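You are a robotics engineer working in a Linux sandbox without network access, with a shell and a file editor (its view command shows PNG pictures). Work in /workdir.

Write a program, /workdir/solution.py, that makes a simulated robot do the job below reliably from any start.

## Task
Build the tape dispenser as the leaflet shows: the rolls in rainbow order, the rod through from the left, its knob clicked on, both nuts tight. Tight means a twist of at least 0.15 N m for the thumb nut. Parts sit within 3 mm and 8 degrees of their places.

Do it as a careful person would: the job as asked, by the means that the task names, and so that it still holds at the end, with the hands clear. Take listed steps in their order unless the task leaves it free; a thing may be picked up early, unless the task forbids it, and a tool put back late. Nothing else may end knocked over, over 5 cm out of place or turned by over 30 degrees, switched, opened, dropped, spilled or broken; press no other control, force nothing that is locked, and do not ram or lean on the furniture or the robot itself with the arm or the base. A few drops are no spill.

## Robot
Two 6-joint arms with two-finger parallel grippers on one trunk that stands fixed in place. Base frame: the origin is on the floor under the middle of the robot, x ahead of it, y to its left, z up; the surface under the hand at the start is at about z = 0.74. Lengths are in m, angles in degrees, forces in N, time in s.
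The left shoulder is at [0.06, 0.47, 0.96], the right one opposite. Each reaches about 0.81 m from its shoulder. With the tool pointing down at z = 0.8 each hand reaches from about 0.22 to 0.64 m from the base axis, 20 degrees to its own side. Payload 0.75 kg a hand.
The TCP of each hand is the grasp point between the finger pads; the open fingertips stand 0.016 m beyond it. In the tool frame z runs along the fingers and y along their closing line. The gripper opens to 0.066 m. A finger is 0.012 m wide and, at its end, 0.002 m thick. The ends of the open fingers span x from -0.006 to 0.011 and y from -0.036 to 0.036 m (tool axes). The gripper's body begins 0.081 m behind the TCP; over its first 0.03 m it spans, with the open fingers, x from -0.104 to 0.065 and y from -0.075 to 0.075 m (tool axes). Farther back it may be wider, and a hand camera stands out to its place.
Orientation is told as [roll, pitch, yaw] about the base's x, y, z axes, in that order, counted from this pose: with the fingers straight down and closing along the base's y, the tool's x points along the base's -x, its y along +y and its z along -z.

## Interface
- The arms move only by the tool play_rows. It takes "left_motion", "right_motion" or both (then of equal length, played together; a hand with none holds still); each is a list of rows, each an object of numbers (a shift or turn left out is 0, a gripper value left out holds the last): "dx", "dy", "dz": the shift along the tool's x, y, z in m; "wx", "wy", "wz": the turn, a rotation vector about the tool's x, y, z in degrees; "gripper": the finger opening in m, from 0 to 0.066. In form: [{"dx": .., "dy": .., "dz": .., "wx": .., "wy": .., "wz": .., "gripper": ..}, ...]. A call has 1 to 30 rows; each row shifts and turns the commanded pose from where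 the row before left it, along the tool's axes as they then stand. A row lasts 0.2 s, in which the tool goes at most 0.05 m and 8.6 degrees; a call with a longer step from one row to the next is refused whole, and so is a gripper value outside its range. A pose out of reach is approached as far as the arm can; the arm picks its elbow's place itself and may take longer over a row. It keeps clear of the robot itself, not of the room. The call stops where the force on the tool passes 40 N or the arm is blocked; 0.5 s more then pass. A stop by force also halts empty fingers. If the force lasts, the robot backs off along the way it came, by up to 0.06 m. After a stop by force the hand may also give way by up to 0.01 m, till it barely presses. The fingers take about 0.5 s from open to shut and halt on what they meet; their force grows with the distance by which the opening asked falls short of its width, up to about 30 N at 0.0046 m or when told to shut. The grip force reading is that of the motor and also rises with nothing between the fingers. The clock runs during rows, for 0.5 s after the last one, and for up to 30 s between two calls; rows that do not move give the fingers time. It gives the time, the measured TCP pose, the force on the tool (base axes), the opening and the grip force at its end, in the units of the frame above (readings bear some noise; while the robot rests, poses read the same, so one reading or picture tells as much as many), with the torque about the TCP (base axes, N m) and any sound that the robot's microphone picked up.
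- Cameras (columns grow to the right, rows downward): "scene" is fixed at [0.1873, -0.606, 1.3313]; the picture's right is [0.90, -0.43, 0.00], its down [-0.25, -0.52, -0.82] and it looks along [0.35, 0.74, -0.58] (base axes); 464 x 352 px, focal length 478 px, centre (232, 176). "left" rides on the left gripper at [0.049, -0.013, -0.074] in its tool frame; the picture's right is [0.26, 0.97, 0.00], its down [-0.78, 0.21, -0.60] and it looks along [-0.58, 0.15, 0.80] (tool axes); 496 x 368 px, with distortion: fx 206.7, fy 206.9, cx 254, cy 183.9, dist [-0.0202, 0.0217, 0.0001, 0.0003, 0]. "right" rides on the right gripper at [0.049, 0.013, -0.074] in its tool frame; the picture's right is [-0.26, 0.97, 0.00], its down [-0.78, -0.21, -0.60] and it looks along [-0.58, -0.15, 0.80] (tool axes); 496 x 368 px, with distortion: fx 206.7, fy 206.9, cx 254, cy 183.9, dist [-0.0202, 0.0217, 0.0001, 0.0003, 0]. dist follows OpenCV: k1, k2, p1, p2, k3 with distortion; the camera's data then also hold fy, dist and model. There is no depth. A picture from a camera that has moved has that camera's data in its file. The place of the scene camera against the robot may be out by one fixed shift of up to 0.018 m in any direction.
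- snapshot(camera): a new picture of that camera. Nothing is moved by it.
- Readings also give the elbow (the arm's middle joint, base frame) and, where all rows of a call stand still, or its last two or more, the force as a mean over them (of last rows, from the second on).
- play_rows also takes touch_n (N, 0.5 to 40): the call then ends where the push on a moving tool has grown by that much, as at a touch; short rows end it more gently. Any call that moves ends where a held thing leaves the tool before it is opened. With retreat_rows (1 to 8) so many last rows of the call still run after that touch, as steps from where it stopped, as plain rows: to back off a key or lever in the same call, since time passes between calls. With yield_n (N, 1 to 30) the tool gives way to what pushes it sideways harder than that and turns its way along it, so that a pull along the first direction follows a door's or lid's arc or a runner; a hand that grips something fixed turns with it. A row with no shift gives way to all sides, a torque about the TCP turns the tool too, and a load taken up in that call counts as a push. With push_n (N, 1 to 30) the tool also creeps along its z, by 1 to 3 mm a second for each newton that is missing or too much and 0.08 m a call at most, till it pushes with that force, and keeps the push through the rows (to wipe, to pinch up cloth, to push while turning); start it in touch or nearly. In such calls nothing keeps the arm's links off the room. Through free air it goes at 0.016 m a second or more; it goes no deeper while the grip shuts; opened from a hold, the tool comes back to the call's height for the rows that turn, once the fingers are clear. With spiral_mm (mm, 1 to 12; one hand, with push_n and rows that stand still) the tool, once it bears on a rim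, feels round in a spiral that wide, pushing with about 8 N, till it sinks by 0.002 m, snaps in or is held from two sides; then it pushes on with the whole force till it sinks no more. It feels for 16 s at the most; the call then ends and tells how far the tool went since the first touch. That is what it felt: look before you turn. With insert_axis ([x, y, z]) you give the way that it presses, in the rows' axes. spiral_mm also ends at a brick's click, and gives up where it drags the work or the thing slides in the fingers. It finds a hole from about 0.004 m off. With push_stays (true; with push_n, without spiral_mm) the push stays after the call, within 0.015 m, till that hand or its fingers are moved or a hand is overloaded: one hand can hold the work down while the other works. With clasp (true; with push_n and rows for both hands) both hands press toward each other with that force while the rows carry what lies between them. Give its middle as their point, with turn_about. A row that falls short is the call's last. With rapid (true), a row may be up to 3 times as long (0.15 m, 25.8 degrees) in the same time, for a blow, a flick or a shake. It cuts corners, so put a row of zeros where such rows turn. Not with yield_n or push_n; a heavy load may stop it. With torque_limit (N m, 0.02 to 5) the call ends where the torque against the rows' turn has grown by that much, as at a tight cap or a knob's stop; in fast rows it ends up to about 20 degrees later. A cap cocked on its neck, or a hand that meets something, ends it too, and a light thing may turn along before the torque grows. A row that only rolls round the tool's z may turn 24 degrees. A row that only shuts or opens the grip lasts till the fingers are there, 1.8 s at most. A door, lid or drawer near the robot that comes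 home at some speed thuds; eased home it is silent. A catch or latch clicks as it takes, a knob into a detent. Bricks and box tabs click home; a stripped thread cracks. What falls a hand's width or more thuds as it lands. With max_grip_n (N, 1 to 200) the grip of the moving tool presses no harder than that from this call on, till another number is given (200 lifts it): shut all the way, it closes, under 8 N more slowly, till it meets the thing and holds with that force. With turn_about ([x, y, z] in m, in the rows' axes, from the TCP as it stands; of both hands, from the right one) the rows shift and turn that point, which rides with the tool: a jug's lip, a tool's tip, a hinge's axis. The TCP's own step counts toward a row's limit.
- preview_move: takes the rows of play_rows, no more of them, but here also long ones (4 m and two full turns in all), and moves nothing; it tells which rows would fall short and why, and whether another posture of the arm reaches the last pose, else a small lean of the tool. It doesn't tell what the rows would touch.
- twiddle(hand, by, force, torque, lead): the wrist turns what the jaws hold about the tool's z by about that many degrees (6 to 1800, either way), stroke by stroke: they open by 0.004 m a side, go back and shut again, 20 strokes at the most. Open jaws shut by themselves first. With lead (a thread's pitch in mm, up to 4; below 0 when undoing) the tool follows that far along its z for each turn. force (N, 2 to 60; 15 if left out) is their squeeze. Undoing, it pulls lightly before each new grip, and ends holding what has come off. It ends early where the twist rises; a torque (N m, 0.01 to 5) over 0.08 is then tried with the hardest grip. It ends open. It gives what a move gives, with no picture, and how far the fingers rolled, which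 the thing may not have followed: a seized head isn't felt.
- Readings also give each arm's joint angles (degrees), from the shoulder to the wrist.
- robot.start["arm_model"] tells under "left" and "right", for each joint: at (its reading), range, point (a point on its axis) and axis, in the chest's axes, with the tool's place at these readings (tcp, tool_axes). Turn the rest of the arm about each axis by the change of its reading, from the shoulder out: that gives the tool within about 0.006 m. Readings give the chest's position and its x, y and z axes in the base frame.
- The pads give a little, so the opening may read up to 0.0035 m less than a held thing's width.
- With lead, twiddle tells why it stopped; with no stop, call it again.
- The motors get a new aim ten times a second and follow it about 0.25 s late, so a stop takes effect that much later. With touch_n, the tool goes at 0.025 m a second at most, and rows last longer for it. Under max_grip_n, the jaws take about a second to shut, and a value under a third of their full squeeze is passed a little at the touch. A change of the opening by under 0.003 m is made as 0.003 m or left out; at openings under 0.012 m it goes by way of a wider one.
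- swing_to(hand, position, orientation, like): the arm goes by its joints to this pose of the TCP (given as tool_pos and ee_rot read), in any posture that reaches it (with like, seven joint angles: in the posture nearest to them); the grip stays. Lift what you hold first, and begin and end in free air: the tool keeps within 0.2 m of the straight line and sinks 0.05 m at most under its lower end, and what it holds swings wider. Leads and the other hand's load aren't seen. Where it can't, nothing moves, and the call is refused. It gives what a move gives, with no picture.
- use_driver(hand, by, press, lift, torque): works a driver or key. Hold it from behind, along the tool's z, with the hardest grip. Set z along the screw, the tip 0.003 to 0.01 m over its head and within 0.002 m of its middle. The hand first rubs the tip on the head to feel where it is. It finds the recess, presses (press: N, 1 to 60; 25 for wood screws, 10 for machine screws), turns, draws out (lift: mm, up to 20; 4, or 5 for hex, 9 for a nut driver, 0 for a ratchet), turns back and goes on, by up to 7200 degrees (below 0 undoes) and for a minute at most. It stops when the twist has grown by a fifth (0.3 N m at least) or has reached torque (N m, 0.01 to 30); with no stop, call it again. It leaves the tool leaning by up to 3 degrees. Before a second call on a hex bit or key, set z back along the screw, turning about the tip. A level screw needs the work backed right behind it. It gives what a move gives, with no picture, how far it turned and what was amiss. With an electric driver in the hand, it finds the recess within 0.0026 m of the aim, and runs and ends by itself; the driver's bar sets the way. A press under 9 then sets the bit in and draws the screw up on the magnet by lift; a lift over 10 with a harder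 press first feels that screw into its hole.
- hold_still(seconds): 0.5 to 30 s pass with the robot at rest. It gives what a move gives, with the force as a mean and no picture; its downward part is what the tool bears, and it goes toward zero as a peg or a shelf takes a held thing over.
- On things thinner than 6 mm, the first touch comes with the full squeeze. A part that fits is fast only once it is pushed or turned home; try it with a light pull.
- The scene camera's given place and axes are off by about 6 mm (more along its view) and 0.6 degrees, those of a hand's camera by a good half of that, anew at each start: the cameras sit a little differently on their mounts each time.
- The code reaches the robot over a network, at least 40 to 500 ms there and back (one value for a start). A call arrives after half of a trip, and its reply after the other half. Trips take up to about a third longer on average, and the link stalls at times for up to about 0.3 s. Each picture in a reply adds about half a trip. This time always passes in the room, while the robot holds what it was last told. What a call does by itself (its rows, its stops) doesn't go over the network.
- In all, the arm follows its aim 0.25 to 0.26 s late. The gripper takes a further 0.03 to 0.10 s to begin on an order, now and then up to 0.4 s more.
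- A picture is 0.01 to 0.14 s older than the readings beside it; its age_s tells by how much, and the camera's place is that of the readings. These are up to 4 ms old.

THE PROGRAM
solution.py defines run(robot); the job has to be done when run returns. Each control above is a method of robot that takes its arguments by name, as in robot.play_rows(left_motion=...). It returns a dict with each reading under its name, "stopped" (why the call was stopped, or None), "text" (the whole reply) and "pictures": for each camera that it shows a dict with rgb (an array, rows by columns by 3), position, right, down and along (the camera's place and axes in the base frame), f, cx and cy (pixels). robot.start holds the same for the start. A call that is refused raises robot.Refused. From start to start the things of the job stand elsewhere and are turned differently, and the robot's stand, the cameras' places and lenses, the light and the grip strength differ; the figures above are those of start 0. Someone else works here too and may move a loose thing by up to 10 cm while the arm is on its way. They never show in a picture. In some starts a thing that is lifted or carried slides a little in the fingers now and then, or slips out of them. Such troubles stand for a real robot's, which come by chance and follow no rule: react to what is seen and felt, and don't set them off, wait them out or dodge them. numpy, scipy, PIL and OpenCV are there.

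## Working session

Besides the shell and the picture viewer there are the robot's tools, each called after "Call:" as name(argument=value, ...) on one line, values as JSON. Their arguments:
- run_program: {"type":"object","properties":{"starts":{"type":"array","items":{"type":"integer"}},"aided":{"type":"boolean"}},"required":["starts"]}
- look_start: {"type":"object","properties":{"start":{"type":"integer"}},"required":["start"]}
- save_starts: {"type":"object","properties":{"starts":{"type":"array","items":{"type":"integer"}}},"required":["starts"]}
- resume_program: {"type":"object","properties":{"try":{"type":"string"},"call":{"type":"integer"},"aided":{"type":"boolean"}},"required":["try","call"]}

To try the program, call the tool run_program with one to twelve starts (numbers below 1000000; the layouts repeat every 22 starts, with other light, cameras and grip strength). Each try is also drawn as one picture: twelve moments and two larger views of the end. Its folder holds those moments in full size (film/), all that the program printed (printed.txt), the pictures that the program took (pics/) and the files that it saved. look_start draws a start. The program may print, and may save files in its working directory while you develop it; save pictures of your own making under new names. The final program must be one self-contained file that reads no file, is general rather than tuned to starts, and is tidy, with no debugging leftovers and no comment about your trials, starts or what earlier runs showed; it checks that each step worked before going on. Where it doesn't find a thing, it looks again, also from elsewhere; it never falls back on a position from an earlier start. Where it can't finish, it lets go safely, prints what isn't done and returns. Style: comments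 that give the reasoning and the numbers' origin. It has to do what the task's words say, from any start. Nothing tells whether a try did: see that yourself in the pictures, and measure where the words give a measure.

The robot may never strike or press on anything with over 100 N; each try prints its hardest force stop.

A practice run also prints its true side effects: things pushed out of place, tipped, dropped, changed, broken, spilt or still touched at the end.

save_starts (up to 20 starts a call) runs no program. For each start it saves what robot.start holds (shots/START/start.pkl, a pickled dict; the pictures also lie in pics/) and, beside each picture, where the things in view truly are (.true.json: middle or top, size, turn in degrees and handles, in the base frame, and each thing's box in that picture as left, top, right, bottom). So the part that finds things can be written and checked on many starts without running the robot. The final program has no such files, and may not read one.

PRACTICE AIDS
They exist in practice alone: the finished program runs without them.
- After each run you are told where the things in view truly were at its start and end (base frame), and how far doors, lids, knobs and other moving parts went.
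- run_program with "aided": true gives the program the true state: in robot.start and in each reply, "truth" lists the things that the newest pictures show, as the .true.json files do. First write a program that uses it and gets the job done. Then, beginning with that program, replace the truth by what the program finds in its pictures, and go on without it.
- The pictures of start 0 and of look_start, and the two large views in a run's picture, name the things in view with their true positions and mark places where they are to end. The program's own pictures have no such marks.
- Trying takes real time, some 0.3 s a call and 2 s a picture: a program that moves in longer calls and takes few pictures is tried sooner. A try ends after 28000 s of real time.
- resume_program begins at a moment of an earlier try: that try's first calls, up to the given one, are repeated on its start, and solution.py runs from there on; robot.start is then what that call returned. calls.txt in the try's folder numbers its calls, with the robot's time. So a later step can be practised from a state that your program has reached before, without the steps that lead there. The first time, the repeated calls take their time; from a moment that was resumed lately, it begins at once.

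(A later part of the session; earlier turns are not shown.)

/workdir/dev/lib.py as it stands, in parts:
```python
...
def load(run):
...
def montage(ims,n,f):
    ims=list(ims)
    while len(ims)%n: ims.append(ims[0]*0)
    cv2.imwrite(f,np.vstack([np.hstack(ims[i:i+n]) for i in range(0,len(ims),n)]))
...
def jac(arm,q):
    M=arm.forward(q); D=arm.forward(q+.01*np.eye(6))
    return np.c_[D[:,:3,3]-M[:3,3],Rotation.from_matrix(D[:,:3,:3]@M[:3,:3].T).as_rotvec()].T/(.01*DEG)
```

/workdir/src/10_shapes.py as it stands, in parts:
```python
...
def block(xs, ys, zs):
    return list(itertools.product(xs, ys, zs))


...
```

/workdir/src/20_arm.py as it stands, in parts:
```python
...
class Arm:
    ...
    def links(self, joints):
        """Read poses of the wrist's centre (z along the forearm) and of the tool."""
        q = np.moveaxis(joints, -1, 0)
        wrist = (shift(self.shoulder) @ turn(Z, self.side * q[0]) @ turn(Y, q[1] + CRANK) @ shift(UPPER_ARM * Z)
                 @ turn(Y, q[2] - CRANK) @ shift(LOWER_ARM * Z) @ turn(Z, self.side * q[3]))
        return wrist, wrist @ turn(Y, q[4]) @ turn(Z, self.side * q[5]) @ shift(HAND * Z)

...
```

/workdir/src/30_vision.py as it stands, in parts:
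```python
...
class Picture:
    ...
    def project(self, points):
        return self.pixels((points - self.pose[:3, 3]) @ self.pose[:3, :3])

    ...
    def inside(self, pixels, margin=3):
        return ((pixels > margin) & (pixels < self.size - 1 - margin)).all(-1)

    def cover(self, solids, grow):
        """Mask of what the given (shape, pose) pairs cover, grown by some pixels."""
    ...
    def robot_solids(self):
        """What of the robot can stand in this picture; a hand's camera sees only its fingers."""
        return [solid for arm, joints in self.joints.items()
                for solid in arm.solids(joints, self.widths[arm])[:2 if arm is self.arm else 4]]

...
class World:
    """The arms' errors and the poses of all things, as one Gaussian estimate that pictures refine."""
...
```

Call:
run_program(starts=[12,13,14,15,16,17,18,19,20,21], aided=true)

```text
start 12: the program ran to its end; ended at 91 s after 44 calls; force stops 0; side effects: none; picture: runs/014_start12/film.png
truly, at the start (base frame, m): dispenser base middle [0.424, -0.165, 0.767], turned -102.0 degrees; end plate middle [0.317, 0.157, 0.776], turned -51.0 degrees; end plate middle [0.434, 0.013, 0.776], turned -51.0 degrees; divider middle [0.337, 0.133, 0.772], turned -51.0 degrees; divider middle [0.356, 0.109, 0.772], turned -51.0 degrees; divider middle [0.376, 0.085, 0.772], turned -51.0 degrees; divider middle [0.395, 0.061, 0.772], turned -51.0 degrees; divider middle [0.415, 0.037, 0.772], turned -51.0 degrees; spotted tape roll middle [0.534, 0.085, 0.769], turned -87.0 degrees; spotted tape roll middle [0.56, 0.252, 0.747], turned 47.0 degrees; spotted tape roll middle [0.538, 0.017, 0.769], turned -87.0 degrees; spotted tape roll middle [0.53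, 0.153, 0.769], turned -87.0 degrees; spotted tape roll middle [0.536, 0.051, 0.769], turned -87.0 degrees; spotted tape roll middle [0.532, 0.119, 0.769], turned -87.0 degrees; dispenser rod middle [0.688, 0.104, 0.762], turned -167.0 degrees; tear bar middle [0.642, 0.094, 0.762], turned -77.0 degrees
truly, at the end (base frame, m): dispenser base middle [0.424, -0.165, 0.767], turned -102.0 degrees; end plate middle [0.317, 0.157, 0.776], turned -51.0 degrees; end plate middle [0.434, 0.013, 0.776], turned -51.0 degrees; divider middle [0.337, 0.133, 0.772], turned -51.0 degrees; divider middle [0.356, 0.109, 0.772], turned -51.0 degrees; divider middle [0.376, 0.085, 0.772], turned -51.0 degrees; divider middle [0.395, 0.061, 0.772], turned -51.0 degrees; divider middle [0.415, 0.037, 0.772], turned -51.0 degrees; spotted tape roll middle [0.534, 0.085, 0.769], turned -87.0 degrees; spotted tape roll middle [0.56, 0.252, 0.747], turned 47.0 degrees; spotted tape roll middle [0.538, 0.017, 0.769], turned -87.0 degrees; spotted tape roll middle [0.53, 0.153, 0.769], turned -87.0 degrees; spotted tape roll middle [0.536, 0.051, 0.769], turned -87.0 degrees; spotted tape roll middle [0.532, 0.119, 0.769], turned -87.0 degrees; dispenser rod middle [0.688, 0.104, 0.762], turned -167.0 degrees; tear bar middle [0.642, 0.094, 0.762], turned -77.0 degrees

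start 13: the program ran to its end; ended at 87 s after 44 calls; force stops 0; side effects: none; picture: runs/014_start13/film.png
truly, at the start (base frame, m): dispenser base middle [0.371, -0.081, 0.767], turned 16.0 degrees; end plate middle [0.394, 0.225, 0.776], turned -85.0 degrees; end plate middle [0.41, 0.04, 0.776], turned -85.0 degrees; divider middle [0.397, 0.195, 0.772], turned -85.0 degrees; divider middle [0.399, 0.164, 0.772], turned -85.0 degrees; divider middle [0.402, 0.133, 0.772], turned -85.0 degrees; divider middle [0.405, 0.102, 0.772], turned -85.0 degrees; divider middle [0.408, 0.071, 0.772], turned -85.0 degrees; spotted tape roll middle [0.499, 0.141, 0.769], turned -95.0 degrees; spotted tape roll middle [0.348, 0.297, 0.747], turned -149.0 degrees; spotted tape roll middle [0.493, 0.074, 0.769], turned -95.0 degrees; spotted tape roll middle [0.575, 0.269, 0.747], turned 153.0 degrees; spotted tape roll middle [0.496, 0.107, 0.769], turned -95.0 degrees; spotted tape roll middle [0.503, 0.175, 0.769], turned -95.0 degrees; dispenser rod middle [0.63, 0.101, 0.762], turned -179.0 degrees; tear bar middle [0.583, 0.102, 0.762], turned -89.0 degrees
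truly, at the end (base frame, m): dispenser base middle [0.371, -0.081, 0.767], turned 16.0 degrees; end plate middle [0.394, 0.225, 0.776], turned -85.0 degrees; end plate middle [0.41, 0.04, 0.776], turned -85.0 degrees; divider middle [0.397, 0.195, 0.772], turned -85.0 degrees; divider middle [0.399, 0.164, 0.772], turned -85.0 degrees; divider middle [0.402, 0.133, 0.772], turned -85.0 degrees; divider middle [0.405, 0.102, 0.772], turned -85.0 degrees; divider middle [0.408, 0.071, 0.772], turned -85.0 degrees; spotted tape roll middle [0.499, 0.141, 0.769], turned -95.0 degrees; spotted tape roll middle [0.348, 0.297, 0.747], turned -149.0 degrees; spotted tape roll middle [0.493, 0.074, 0.769], turned -95.0 degrees; spotted tape roll middle [0.575, 0.269, 0.747], turned 153.0 degrees; spotted tape roll middle [0.496, 0.107, 0.769], turned -95.0 degrees; spotted tape roll middle [0.503, 0.175, 0.769], turned -95.0 degrees; dispenser rod middle [0.63, 0.101, 0.762], turned -179.0 degrees; tear bar middle [0.583, 0.102, 0.762], turned -89.0 degrees

start 14: the program ran to its end; ended at 82 s after 44 calls; force stops 0; side effects: none; picture: runs/014_start14/film.png
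truly, at the start (base frame, m): dispenser base middle [0.462, -0.155, 0.767], turned 154.0 degrees; end plate middle [0.414, 0.225, 0.776], turned -110.0 degrees; end plate middle [0.351, 0.05, 0.776], turned -110.0 degrees; divider middle [0.403, 0.196, 0.772], turned -110.0 degrees; divider middle [0.393, 0.166, 0.772], turned -110.0 degrees; divider middle [0.382, 0.137, 0.772], turned -110.0 degrees; divider middle [0.372, 0.108, 0.772], turned -110.0 degrees; divider middle [0.361, 0.079, 0.772], turned -110.0 degrees; spotted tape roll middle [0.51, 0.14, 0.769], turned -90.0 degrees; spotted tape roll middle [0.476, 0.323, 0.761], turned 9.0 degrees; spotted tape roll middle [0.51, 0.072, 0.769], turned -90.0 degrees; spotted tape roll middle [0.66, 0.276, 0.747], turned 10.0 degrees; spotted tape roll middle [0.51, 0.106, 0.769], turned -90.0 degrees; spotted tape roll middle [0.51, 0.174, 0.769], turned -90.0 degrees; dispenser rod middle [0.624, 0.118, 0.762], turned -179.0 degrees; tear bar middle [0.578, 0.172, 0.761], turned 93.0 degrees
truly, at the end (base frame, m): dispenser base middle [0.462, -0.155, 0.767], turned 154.0 degrees; end plate middle [0.414, 0.225, 0.776], turned -110.0 degrees; end plate middle [0.351, 0.05, 0.776], turned -110.0 degrees; divider middle [0.403, 0.196, 0.772], turned -110.0 degrees; divider middle [0.393, 0.166, 0.772], turned -110.0 degrees; divider middle [0.382, 0.137, 0.772], turned -110.0 degrees; divider middle [0.372, 0.108, 0.772], turned -110.0 degrees; divider middle [0.361, 0.079, 0.772], turned -110.0 degrees; spotted tape roll middle [0.51, 0.14, 0.769], turned -90.0 degrees; spotted tape roll middle [0.476, 0.323, 0.761], turned 9.0 degrees; spotted tape roll middle [0.51, 0.072, 0.769], turned -90.0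 degrees; spotted tape roll middle [0.66, 0.276, 0.747], turned 10.0 degrees; spotted tape roll middle [0.51, 0.106, 0.769], turned -90.0 degrees; spotted tape roll middle [0.51, 0.174, 0.769], turned -90.0 degrees; dispenser rod middle [0.624, 0.118, 0.762], turned -179.0 degrees; tear bar middle [0.578, 0.172, 0.761], turned 93.0 degrees

start 15: the program ran to its end; ended at 82 s after 44 calls; force stops 0; side effects: none; picture: runs/014_start15/film.png
truly, at the start (base frame, m): dispenser base middle [0.393, -0.206, 0.767], turned 19.0 degrees; end plate middle [0.386, 0.11, 0.776], turned -121.0 degrees; end plate middle [0.29, -0.049, 0.776], turned -121.0 degrees; divider middle [0.37, 0.084, 0.772], turned -121.0 degrees; divider middle [0.354, 0.057, 0.772], turned -121.0 degrees; divider middle [0.338, 0.03, 0.772], turned -121.0 degrees; divider middle [0.322, 0.004, 0.772], turned -121.0 degrees; divider middle [0.306, -0.023, 0.772], turned -121.0 degrees; spotted tape roll middle [0.51, 0.04, 0.769], turned -90.0 degrees; spotted tape roll middle [0.416, 0.186, 0.747], turned -28.0 degrees; spotted tape roll middle [0.51, -0.028, 0.769], turned -90.0 degrees; spotted tape roll middle [0.51, 0.108, 0.769], turned -90.0 degrees; spotted tape roll middle [0.51, 0.006, 0.769], turned -90.0 degrees; spotted tape roll middle [0.51, 0.074, 0.769], turned -90.0 degrees; dispenser rod middle [0.619, 0.011, 0.762], turned -177.0 degrees; tear bar middle [0.572, 0.01, 0.762], turned -87.0 degrees
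truly, at the end (base frame, m): dispenser base middle [0.393, -0.206, 0.767], turned 19.0 degrees; end plate middle [0.386, 0.11, 0.776], turned -121.0 degrees; end plate middle [0.29, -0.049, 0.776], turned -121.0 degrees; divider middle [0.37, 0.084, 0.772], turned -121.0 degrees; divider middle [0.354, 0.057, 0.772], turned -121.0 degrees; divider middle [0.338, 0.03, 0.772], turned -121.0 degrees; divider middle [0.322, 0.004, 0.772], turned -121.0 degrees; divider middle [0.306, -0.023, 0.772], turned -121.0 degrees; spotted tape roll middle [0.51, 0.04, 0.769], turned -90.0 degrees; spotted tape roll middle [0.416, 0.186, 0.747], turned -28.0 degrees; spotted tape roll middle [0.51, -0.028, 0.769], turned -90.0 degrees; spotted tape roll middle [0.51, 0.108, 0.769], turned -90.0 degrees; spotted tape roll middle [0.51, 0.006, 0.769], turned -90.0 degrees; spotted tape roll middle [0.51, 0.074, 0.769], turned -90.0 degrees; dispenser rod middle [0.619, 0.011, 0.762], turned -177.0 degrees; tear bar middle [0.572, 0.01, 0.762], turned -87.0 degrees

start 16: the program ran to its end; ended at 96 s after 44 calls; force stops 0; side effects: none; picture: runs/014_start16/film.png
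truly, at the start (base frame, m): dispenser base middle [0.457, -0.164, 0.767], turned -95.0 degrees; end plate middle [0.397, 0.168, 0.776], turned -114.0 degrees; end plate middle [0.322, -0.002, 0.776], turned -114.0 degrees; divider middle [0.385, 0.14, 0.772], turned -114.0 degrees; divider middle [0.372, 0.111, 0.772], turned -114.0 degrees; divider middle [0.36, 0.083, 0.772], turned -114.0 degrees; divider middle [0.347, 0.054, 0.772], turned -114.0 degrees; divider middle [0.335, 0.026, 0.772], turned -114.0 degrees; spotted tape roll middle [0.519, 0.087, 0.769], turned -86.0 degrees; spotted tape roll middle [0.668, 0.262, 0.747], turned 177.0 degrees; spotted tape roll middle [0.524, 0.019, 0.769], turned -86.0 degrees; spotted tape roll middle [0.514, 0.155, 0.769], turned -86.0 degrees; spotted tape roll middle [0.522, 0.053, 0.769], turned -86.0 degrees; spotted tape roll middle [0.517, 0.121, 0.769], turned -86.0 degrees; dispenser rod middle [0.674, 0.097, 0.762], turned -178.0 degrees; tear bar middle [0.627, 0.096, 0.762], turned -88.0 degrees
truly, at the end (base frame, m): dispenser base middle [0.457, -0.164, 0.767], turned -95.0 degrees; end plate middle [0.397, 0.168, 0.776], turned -114.0 degrees; end plate middle [0.322, -0.002, 0.776], turned -114.0 degrees; divider middle [0.385, 0.14, 0.772], turned -114.0 degrees; divider middle [0.372, 0.111, 0.772], turned -114.0 degrees; divider middle [0.36, 0.083, 0.772], turned -114.0 degrees; divider middle [0.347, 0.054, 0.772], turned -114.0 degrees; divider middle [0.335, 0.026, 0.772], turned -114.0 degrees; spotted tape roll middle [0.519, 0.087, 0.769], turned -86.0 degrees; spotted tape roll middle [0.668, 0.262, 0.747], turned 177.0 degrees; spotted tape roll middle [0.524, 0.019, 0.769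], turned -86.0 degrees; spotted tape roll middle [0.514, 0.155, 0.769], turned -86.0 degrees; spotted tape roll middle [0.522, 0.053, 0.769], turned -86.0 degrees; spotted tape roll middle [0.517, 0.121, 0.769], turned -86.0 degrees; dispenser rod middle [0.674, 0.097, 0.762], turned -178.0 degrees; tear bar middle [0.627, 0.096, 0.762], turned -88.0 degrees

start 17: the program ran to its end; ended at 86 s after 44 calls; force stops 0; side effects: none; picture: runs/014_start17/film.png
truly, at the start (base frame, m): dispenser base middle [0.368, -0.139, 0.767], turned 163.0 degrees; end plate middle [0.413, 0.192, 0.776], turned -102.0 degrees; end plate middle [0.375, 0.01, 0.776], turned -102.0 degrees; divider middle [0.406, 0.162, 0.772], turned -102.0 degrees; divider middle [0.4, 0.131, 0.772], turned -102.0 degrees; divider middle [0.394, 0.101, 0.772], turned -102.0 degrees; divider middle [0.388, 0.07, 0.772], turned -102.0 degrees; divider middle [0.382, 0.04, 0.772], turned -102.0 degrees; spotted tape roll middle [0.529, 0.063, 0.769], turned -90.0 degrees; spotted tape roll middle [0.309, 0.269, 0.747], turned 137.0 degrees; spotted tape roll middle [0.529, -0.005, 0.769], turned -90.0 degrees; spotted tape roll middle [0.529, 0.131, 0.769], turned -90.0 degrees; spotted tape roll middle [0.529, 0.029, 0.769], turned -90.0 degrees; spotted tape roll middle [0.529, 0.097, 0.769], turned -90.0 degrees; dispenser rod middle [0.641, 0.139, 0.762], turned 177.0 degrees; tear bar middle [0.575, 0.291, 0.746], turned -176.0 degrees
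truly, at the end (base frame, m): dispenser base middle [0.368, -0.139, 0.767], turned 163.0 degrees; end plate middle [0.413, 0.192, 0.776], turned -102.0 degrees; end plate middle [0.375, 0.01, 0.776], turned -102.0 degrees; divider middle [0.406, 0.162, 0.772], turned -102.0 degrees; divider middle [0.4, 0.131, 0.772], turned -102.0 degrees; divider middle [0.394, 0.101, 0.772], turned -102.0 degrees; divider middle [0.388, 0.07, 0.772], turned -102.0 degrees; divider middle [0.382, 0.04, 0.772], turned -102.0 degrees; spotted tape roll middle [0.529, 0.063, 0.769], turned -90.0 degrees; spotted tape roll middle [0.309, 0.269, 0.747], turned 137.0 degrees; spotted tape roll middle [0.529, -0.005, 0.769], turned -90.0 degrees; spotted tape roll middle [0.529, 0.131, 0.769], turned -90.0 degrees; spotted tape roll middle [0.529, 0.029, 0.769], turned -90.0 degrees; spotted tape roll middle [0.529, 0.097, 0.769], turned -90.0 degrees; dispenser rod middle [0.641, 0.139, 0.762], turned 177.0 degrees; tear bar middle [0.575, 0.291, 0.746], turned -176.0 degrees

start 18: the program ran to its end; ended at 89 s after 44 calls; force stops 0; side effects: none; picture: runs/014_start18/film.png
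truly, at the start (base frame, m): dispenser base middle [0.416, -0.136, 0.767], turned -154.0 degrees; end plate middle [0.346, 0.253, 0.776], turned -76.0 degrees; end plate middle [0.393, 0.073, 0.776], turned -76.0 degrees; divider middle [0.354, 0.223, 0.772], turned -76.0 degrees; divider middle [0.362, 0.193, 0.772], turned -76.0 degrees; divider middle [0.37, 0.163, 0.772], turned -76.0 degrees; divider middle [0.377, 0.133, 0.772], turned -76.0 degrees; divider middle [0.385, 0.103, 0.772], turned -76.0 degrees; spotted tape roll middle [0.506, 0.119, 0.769], turned -90.0 degrees; spotted tape roll middle [0.626, 0.29, 0.747], turned 54.0 degrees; spotted tape roll middle [0.506, 0.051, 0.769], turned -90.0 degrees; spotted tape roll middle [0.519, 0.289, 0.747], turned 171.0 degrees; spotted tape roll middle [0.506, 0.085, 0.769], turned -90.0 degrees; spotted tape roll middle [0.506, 0.153, 0.769], turned -90.0 degrees; dispenser rod middle [0.635, 0.128, 0.762], turned -170.0 degrees; tear bar middle [0.588, 0.122, 0.762], turned -80.0 degrees
truly, at the end (base frame, m): dispenser base middle [0.416, -0.136, 0.767], turned -154.0 degrees; end plate middle [0.346, 0.253, 0.776], turned -76.0 degrees; end plate middle [0.393, 0.073, 0.776], turned -76.0 degrees; divider middle [0.354, 0.223, 0.772], turned -76.0 degrees; divider middle [0.362, 0.193, 0.772], turned -76.0 degrees; divider middle [0.37, 0.163, 0.772], turned -76.0 degrees; divider middle [0.377, 0.133, 0.772], turned -76.0 degrees; divider middle [0.385, 0.103, 0.772], turned -76.0 degrees; spotted tape roll middle [0.506, 0.119, 0.769], turned -90.0 degrees; spotted tape roll middle [0.626, 0.29, 0.747], turned 54.0 degrees; spotted tape roll middle [0.506, 0.051, 0.769], turned -90.0 degrees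; spotted tape roll middle [0.519, 0.289, 0.747], turned 171.0 degrees; spotted tape roll middle [0.506, 0.085, 0.769], turned -90.0 degrees; spotted tape roll middle [0.506, 0.153, 0.769], turned -90.0 degrees; dispenser rod middle [0.635, 0.128, 0.762], turned -170.0 degrees; tear bar middle [0.588, 0.122, 0.762], turned -80.0 degrees

start 19: the program ran to its end; ended at 84 s after 44 calls; force stops 0; side effects: none; picture: runs/014_start19/film.png
truly, at the start (base frame, m): dispenser base middle [0.449, -0.207, 0.767], turned -64.0 degrees; end plate middle [0.415, 0.157, 0.776], turned -92.0 degrees; end plate middle [0.409, -0.029, 0.776], turned -92.0 degrees; divider middle [0.414, 0.126, 0.772], turned -92.0 degrees; divider middle [0.413, 0.095, 0.772], turned -92.0 degrees; divider middle [0.412, 0.064, 0.772], turned -92.0 degrees; divider middle [0.411, 0.033, 0.772], turned -92.0 degrees; divider middle [0.41, 0.002, 0.772], turned -92.0 degrees; spotted tape roll middle [0.508, 0.099, 0.769], turned -84.0 degrees; spotted tape roll middle [0.498, 0.201, 0.769], turned -84.0 degrees; spotted tape roll middle [0.514, 0.031, 0.769], turned -84.0 degrees; spotted tape roll middle [0.501, 0.167, 0.769], turned -84.0 degrees; spotted tape roll middle [0.511, 0.065, 0.769], turned -84.0 degrees; spotted tape roll middle [0.505, 0.133, 0.769], turned -84.0 degrees; dispenser rod middle [0.635, 0.186, 0.762], turned 178.0 degrees; tear bar middle [0.348, 0.01, 0.746], turned -90.0 degrees
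truly, at the end (base frame, m): dispenser base middle [0.449, -0.207, 0.767], turned -64.0 degrees; end plate middle [0.415, 0.157, 0.776], turned -92.0 degrees; end plate middle [0.409, -0.029, 0.776], turned -92.0 degrees; divider middle [0.414, 0.126, 0.772], turned -92.0 degrees; divider middle [0.413, 0.095, 0.772], turned -92.0 degrees; divider middle [0.412, 0.064, 0.772], turned -92.0 degrees; divider middle [0.411, 0.033, 0.772], turned -92.0 degrees; divider middle [0.41, 0.002, 0.772], turned -92.0 degrees; spotted tape roll middle [0.508, 0.099, 0.769], turned -84.0 degrees; spotted tape roll middle [0.498, 0.201, 0.769], turned -84.0 degrees; spotted tape roll middle [0.514, 0.031, 0.769], turned -84.0 degrees; spotted tape roll middle [0.501, 0.167, 0.769], turned -84.0 degrees; spotted tape roll middle [0.511, 0.065, 0.769], turned -84.0 degrees; spotted tape roll middle [0.505, 0.133, 0.769], turned -84.0 degrees; dispenser rod middle [0.635, 0.186, 0.762], turned 178.0 degrees; tear bar middle [0.348, 0.01, 0.746], turned -90.0 degrees

start 20: the program ran to its end; ended at 93 s after 44 calls; force stops 0; side effects: none; picture: runs/014_start20/film.png
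truly, at the start (base frame, m): dispenser base middle [0.455, -0.192, 0.767], turned 174.0 degrees; end plate middle [0.424, 0.166, 0.776], turned -92.0 degrees; end plate middle [0.417, -0.02, 0.776], turned -92.0 degrees; divider middle [0.423, 0.135, 0.772], turned -92.0 degrees; divider middle [0.421, 0.104, 0.772], turned -92.0 degrees; divider middle [0.42, 0.073, 0.772], turned -92.0 degrees; divider middle [0.419, 0.042, 0.772], turned -92.0 degrees; divider middle [0.418, 0.011, 0.772], turned -92.0 degrees; spotted tape roll middle [0.518, 0.07, 0.769], turned -91.0 degrees; spotted tape roll middle [0.458, 0.252, 0.747], turned 9.0 degrees; spotted tape roll middle [0.517, 0.002, 0.769], turned -91.0 degrees; spotted tape roll middle [0.593, 0.229, 0.747], turned 122.0 degrees; spotted tape roll middle [0.518, 0.036, 0.769], turned -91.0 degrees; spotted tape roll middle [0.518, 0.104, 0.769], turned -91.0 degrees; dispenser rod middle [0.64, 0.061, 0.762], turned 178.0 degrees; tear bar middle [0.346, 0.242, 0.746], turned -83.0 degrees
truly, at the end (base frame, m): dispenser base middle [0.455, -0.192, 0.767], turned 174.0 degrees; end plate middle [0.424, 0.166, 0.776], turned -92.0 degrees; end plate middle [0.417, -0.02, 0.776], turned -92.0 degrees; divider middle [0.423, 0.135, 0.772], turned -92.0 degrees; divider middle [0.421, 0.104, 0.772], turned -92.0 degrees; divider middle [0.42, 0.073, 0.772], turned -92.0 degrees; divider middle [0.419, 0.042, 0.772], turned -92.0 degrees; divider middle [0.418, 0.011, 0.772], turned -92.0 degrees; spotted tape roll middle [0.518, 0.07, 0.769], turned -91.0 degrees; spotted tape roll middle [0.458, 0.252, 0.747], turned 9.0 degrees; spotted tape roll middle [0.517, 0.002, 0.769], turned -91.0 degrees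; spotted tape roll middle [0.593, 0.229, 0.747], turned 122.0 degrees; spotted tape roll middle [0.518, 0.036, 0.769], turned -91.0 degrees; spotted tape roll middle [0.518, 0.104, 0.769], turned -91.0 degrees; dispenser rod middle [0.64, 0.061, 0.762], turned 178.0 degrees; tear bar middle [0.346, 0.242, 0.746], turned -83.0 degrees

start 21: the program ran to its end; ended at 88 s after 44 calls; force stops 0; side effects: none; picture: runs/014_start21/film.png
truly, at the start (base frame, m): dispenser base middle [0.407, -0.13, 0.767], turned 118.0 degrees; end plate middle [0.312, 0.201, 0.776], turned -69.0 degrees; end plate middle [0.377, 0.026, 0.776], turned -69.0 degrees; divider middle [0.322, 0.172, 0.772], turned -69.0 degrees; divider middle [0.333, 0.143, 0.772], turned -69.0 degrees; divider middle [0.344, 0.113, 0.772], turned -69.0 degrees; divider middle [0.355, 0.084, 0.772], turned -69.0 degrees; divider middle [0.366, 0.055, 0.772], turned -69.0 degrees; spotted tape roll middle [0.502, 0.139, 0.769], turned -89.0 degrees; spotted tape roll middle [0.297, 0.282, 0.747], turned 21.0 degrees; spotted tape roll middle [0.503, 0.071, 0.769], turned -89.0 degrees; spotted tape roll middle [0.364, 0.293, 0.747], turned 68.0 degrees; spotted tape roll middle [0.502, 0.105, 0.769], turned -89.0 degrees; spotted tape roll middle [0.502, 0.173, 0.769], turned -89.0 degrees; dispenser rod middle [0.641, 0.148, 0.762], turned 174.0 degrees; tear bar middle [0.566, -0.087, 0.746], turned 72.0 degrees
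truly, at the end (base frame, m): dispenser base middle [0.407, -0.13, 0.767], turned 118.0 degrees; end plate middle [0.312, 0.201, 0.776], turned -69.0 degrees; end plate middle [0.377, 0.026, 0.776], turned -69.0 degrees; divider middle [0.322, 0.172, 0.772], turned -69.0 degrees; divider middle [0.333, 0.143, 0.772], turned -69.0 degrees; divider middle [0.344, 0.113, 0.772], turned -69.0 degrees; divider middle [0.355, 0.084, 0.772], turned -69.0 degrees; divider middle [0.366, 0.055, 0.772], turned -69.0 degrees; spotted tape roll middle [0.502, 0.139, 0.769], turned -89.0 degrees; spotted tape roll middle [0.297, 0.282, 0.747], turned 21.0 degrees; spotted tape roll middle [0.503, 0.071, 0.769], turned -89.0 degrees; spotted tape roll middle [0.364, 0.293, 0.747], turned 68.0 degrees; spotted tape roll middle [0.502, 0.105, 0.769], turned -89.0 degrees; spotted tape roll middle [0.502, 0.173, 0.769], turned -89.0 degrees; dispenser rod middle [0.641, 0.148, 0.762], turned 174.0 degrees; tear bar middle [0.566, -0.087, 0.746], turned 72.0 degrees
```

```bash
cd /workdir && cat > tmp/t.py <<'E'
import sys; sys.path.insert(0,'/workdir/dev')
from lib import *
for s in map(int,sys.argv[1:]):
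    W,P=pickle.load(open(glob.glob(f'runs/01[234]_start{s}/survey.pkl')[0],'rb')); t=time.time()
    W.tie(P); print(s,'%.1f'%(time.time()-t),W.arms[0].offsets,W.arms[1].offsets)
    pickle.dump((W,P),open(f'tmp/t{s}.pkl','wb'))
E
python3 tmp/t.py $(seq 0 21) | paste - - | sed 's/  */ /g'
cat > tmp/sag.py <<'E'
import sys; sys.path.insert(0,'/workdir/dev')
from lib import *
def moves(f):
    out=[]
    with open(f,'rb') as h:
        while True:
            try: out.append(pickle.load(h))
            except Exception: return out
D=[]
for k,f in enumerate(sorted(glob.glob(sys.argv[1]))):
    for n,b,path,c,pull,q in moves(f): D.append(np.r_[2*k+(n=='right'),q,c[-1]-q,pull,path[-1]-b])
D=np.array(D); g=D[:,0].astype(int); q=D[:,1:7]; e=D[:,7:13]; pull=D[:,13:19]; d=D[:,19:25]
a=World(pickle.load(open('shots/0/start.pkl','rb'))).arms[0]
wr,tool=a.links(q)
J=np.array([jac(a,x) for x in q])
s1=np.sin((q[:,1]+CRANK)*DEG); s2=np.sin((q[:,1]+q[:,2])*DEG)
for j in range(6):
    m=(np.abs(pull[:,j])>.99)&(np.abs(d[:,j])>1)
    F=np.c_[np.ones(len(q)),pull[:,j],-J[:,2,j],-J[:,2,j]*pull[:,j]]
    c=np.linalg.lstsq(F[m],e[m,j],rcond=1e-3)[0]; r=e[:,j]-F@c
    per=np.array([np.linalg.lstsq(F[m&(g==k),:2],r[m&(g==k)],rcond=None)[0] for k in np.unique(g)])
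    r2=r-dot(F[:,:2],per[np.unique(g,return_inverse=True)[1]])
    print(j,m.sum(),c,'res',r[m].std().round(2),'per-arm sd',per.std(0),'left-right',per[::2].mean(0)-per[1::2].mean(0),'then',r2[m].std().round(2))
E
python3 tmp/sag.py 'runs/01[234]*/moves.pkl'
```

```text
tie 2071 1181	0 1.8 [-0.10 0.18 -0.29 0.89 -0.89 -0.25] [ 0.12 0.16 -0.13 -1.23 -0.10 0.53]
tie 2058 1229	1 1.8 [-0.04 -0.10 -0.47 0.32 0.65 3.74] [-0.78 -0.24 -0.12 3.33 1.31 -0.52]
tie 1894 1036	2 1.7 [-0.28 0.05 0.16 -0.56 1.64 2.65] [ 0.11 -0.22 0.12 0.85 -0.68 2.23]
tie 2227 1297	3 2.6 [-0.42 0.02 -0.21 -0.04 1.28 -2.24] [ 0.31 -0.04 -0.25 0.58 -2.15 1.72]
tie 1956 1095	4 2.1 [-0.24 -0.09 -0.12 0.96 -0.05 4.26] [-0.41 -0.09 0.09 1.50 -0.04 -0.68]
tie 1850 984	5 2.3 [ 0.30 0.09 0.05 -1.61 0.42 1.30] [-0.47 -0.10 -0.17 2.50 1.78 -3.12]
tie 2199 1270	6 2.5 [-0.02 0.33 0.07 -1.60 0.21 -0.39] [-0.40 0.23 -0.10 2.90 -0.72 -0.88]
tie 2699 1619	7 2.6 [-0.84 -0.29 -0.01 4.56 -2.51 0.07] [-0.44 0.21 -0.30 0.52 -1.68 3.05]
tie 2202 1227	8 2.6 [ 0.36 -0.30 0.47 -2.65 0.96 3.60] [ 0.26 -0.03 -0.74 0.25 -0.45 -0.83]
tie 2163 1160	9 2.4 [ 0.84 0.23 0.13 -3.87 -0.89 -1.41] [-0.04 0.12 0.18 0.55 0.04 1.38]
tie 1736 745	10 2.2 [ 0.42 0.01 -0.00 0.04 -3.24 2.45] [-0.64 -0.15 0.07 0.95 1.23 -4.71]
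tie 2380 1220	11 2.4 [ 0.19 0.11 0.05 -0.68 -1.63 -0.74] [ 0.19 0.12 -0.18 -0.85 -1.05 2.65]
tie 1739 802	12 2.3 [ 0.28 -0.10 -0.01 -0.10 -1.09 2.95] [-0.49 0.01 -0.04 1.57 1.46 -0.47]
tie 1857 898	13 2.4 [-0.44 0.01 -0.01 1.36 0.97 0.10] [-0.44 0.13 -0.29 2.22 0.77 1.77]
tie 2051 1188	14 2.8 [-0.11 -0.01 -0.00 -0.01 0.24 2.07] [-0.31 -0.01 0.26 1.69 -0.61 3.83]
tie 2064 1195	15 1.9 [-0.52 -0.18 -0.39 3.56 -2.45 -0.09] [ 0.24 -0.16 -0.09 -2.16 -2.56 0.66]
tie 1796 840	16 2.5 [-0.05 0.29 -0.36 0.62 -0.60 4.03] [-0.19 0.03 0.16 0.86 0.11 1.51]
tie 2213 1349	17 1.9 [-0.82 -0.33 -0.35 2.37 1.61 2.81] [ 0.20 -0.01 -0.20 0.23 -2.21 -2.00]
tie 1815 959	18 1.9 [-0.10 -0.06 0.03 -0.36 0.36 2.32] [ 0.69 0.05 -0.06 -2.02 -1.93 1.57]
tie 2221 1208	19 2.6 [-0.24 -0.04 -0.17 0.44 1.06 -3.08] [-0.51 -0.09 0.22 2.64 0.11 2.23]
tie 2148 1243	20 2.1 [-0.84 -0.11 0.08 2.62 2.16 -1.27] [ 0.84 0.05 0.31 -2.10 -2.99 0.19]
tie 2462 1371	21 2.1 [ 0.07 -0.26 -0.15 1.87 -2.53 -0.36] [-0.11 -0.27 -0.25 -2.11 1.52 -2.39]
0 484 [ 0.17 -0.01  0.00  0.00] res 0.29 per-arm sd [ 0.13  0.07] left-right [-0.05  0.05] then 0.25
1 528 [ 0.69  0.25 -2.46  1.58] res 0.28 per-arm sd [ 0.15  0.07] left-right [ 0.02 -0.06] then 0.23
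2 528 [-0.36  0.30  1.04  0.23] res 0.36 per-arm sd [ 0.15  0.10] left-right [-0.05 -0.05] then 0.31
3 326 [-0.48  0.02 -0.23 -0.78] res 0.48 per-arm sd [ 0.37  0.11] left-right [ 0.10 -0.00] then 0.26
4 525 [-0.01  0.27 -0.14  1.07] res 0.27 per-arm sd [ 0.11  0.06] left-right [ 0.02 -0.01] then 0.24
5 484 [ 0.26  0.17  0.00  0.00] res 0.42 per-arm sd [ 0.19  0.10] left-right [-0.03 -0.03] then 0.36
```

```bash
cd /workdir && cat >> tmp/sag.py <<'E'
# with a constant left-multiplied error of the command per arm
Ji=inv(J); G=np.unique(g,return_inverse=True)[1]; n=G.max()+1
A=[];b=[];jj=[]
for i in range(len(q)):
    B=Ji[i]@np.block([[np.eye(3)*MM/DEG,np.cross(np.eye(3),tool[i,:3,3]-(.3,0,1.07)).T],[np.zeros((3,3)),np.eye(3)]])
    for j in range(6):
        if abs(pull[i,j])>.99 and abs(d[i,j])>1:
            r=np.zeros(24+6*n); r[4*j:4*j+4]=1,pull[i,j],-J[i,2,j],abs(J[i,2,j])*pull[i,j]; r[24+6*G[i]:30+6*G[i]]=B[j]; A.append(r); b.append(e[i,j]); jj.append(j)
A=np.array(A);b=np.array(b);jj=np.array(jj)
x=np.linalg.solve(A.T@A+np.diag(np.r_[np.full(24,1e-3),np.tile([.002]*3+[.04]*3,n)]),A.T@b); r=b-A@x
print(x[:24].reshape(6,4),[r[jj==j].std().round(2) for j in range(6)]); E=x[24:].reshape(-1,6); print(E[::2].mean(0),E[::2].std(0),E[1::2].mean(0))
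E
python3 tmp/sag.py 'runs/01[234]*/moves.pkl' | tail -8; ./o 5 | head -20
```

```text
5 484 [ 0.26  0.17  0.00  0.00] res 0.42 per-arm sd [ 0.19  0.10] left-right [-0.03 -0.03] then 0.36
[[ 0.02  0.13  0.00  0.00]
 [ 0.35  0.12 -2.78  1.86]
 [-0.13  0.51 -0.35 -0.18]
 [ 0.13  0.00 -1.07  2.92]
 [-0.06  0.18  1.08  2.49]
 [ 0.02  0.23  0.00  0.00]] [np.float64(0.15), np.float64(0.2), np.float64(0.26), np.float64(0.15), np.float64(0.22), np.float64(0.22)]
[ 0.30 -0.27 -6.75  0.71  0.47 -0.01] [ 0.40  0.53  2.79  0.37  0.17  0.05] [ 0.13 -0.41 -7.33  0.78  0.40 -0.02]
/workdir/runs/012_start5
```

```bash
cd /workdir && cat > tmp/mask.py <<'E'
import sys; sys.path.insert(0,'/workdir/dev')
from lib import *
def chroma(p):
    rgb=cv2.GaussianBlur(p.rgb,(0,0),0.8).astype('f4'); r,g,b=cv2.split(rgb/(rgb.mean(2,keepdims=True)+5)); return (r-b)+1j*(2*g-r-b)/3**.5
ims=[]
for s,k in [(0,1),(3,6),(6,9),(7,2),(7,15),(8,12),(10,8),(12,1),(13,19),(15,9),(17,9),(20,4)]:
    W,P=pickle.load(open(f'tmp/t{s}.pkl','rb')); p=P[k]
    x,y=np.mgrid[.28:.6:.01,-.25:.25:.01].reshape(2,-1); G=np.c_[x,y,0*x+TABLE]; v=[]
    for o in P:
        if o.arm is p.arm:
            u=o.project(G); u=u[o.inside(u)].astype(int); u=u[~o.cover(o.robot_solids(),5)[u[:,1],u[:,0]]]; v.append(chroma(o)[u[:,1],u[:,0]])
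    v=np.concatenate(v)[::7]; m=v[(np.abs(v[:,None]-v)<.1).sum(1).argmax()]; print(s,np.round(m,2))
    c=chroma(p)/m; mat=(c.real>.55)&(c.real<1.7)&(np.abs(c.imag)<.22)
    im=p.rgb[:,:,::-1].copy(); im2=im.copy(); im2[mat]=(0,160,0); ims+=[cv2.resize(i,None,fx=.62,fy=.62,interpolation=cv2.INTER_AREA) for i in(im,im2)]
montage(ims,6,'tmp/a.png')
E
python3 tmp/mask.py | paste -s
```

```text
0 (-0.28-0.02j)	3 (-0.44-0.03j)	6 (-0.26-0.01j)	7 (-0.42-0.01j)	7 (-0.33-0.02j)	8 (-0.22+0j)	10 (-0.22-0.03j)	12 (-0.26+0j)	13 (-0.31-0.01j)	15 (-0.22-0.03j)	17 (-0.21-0.03j)	20 (-0.25-0.01j)
```

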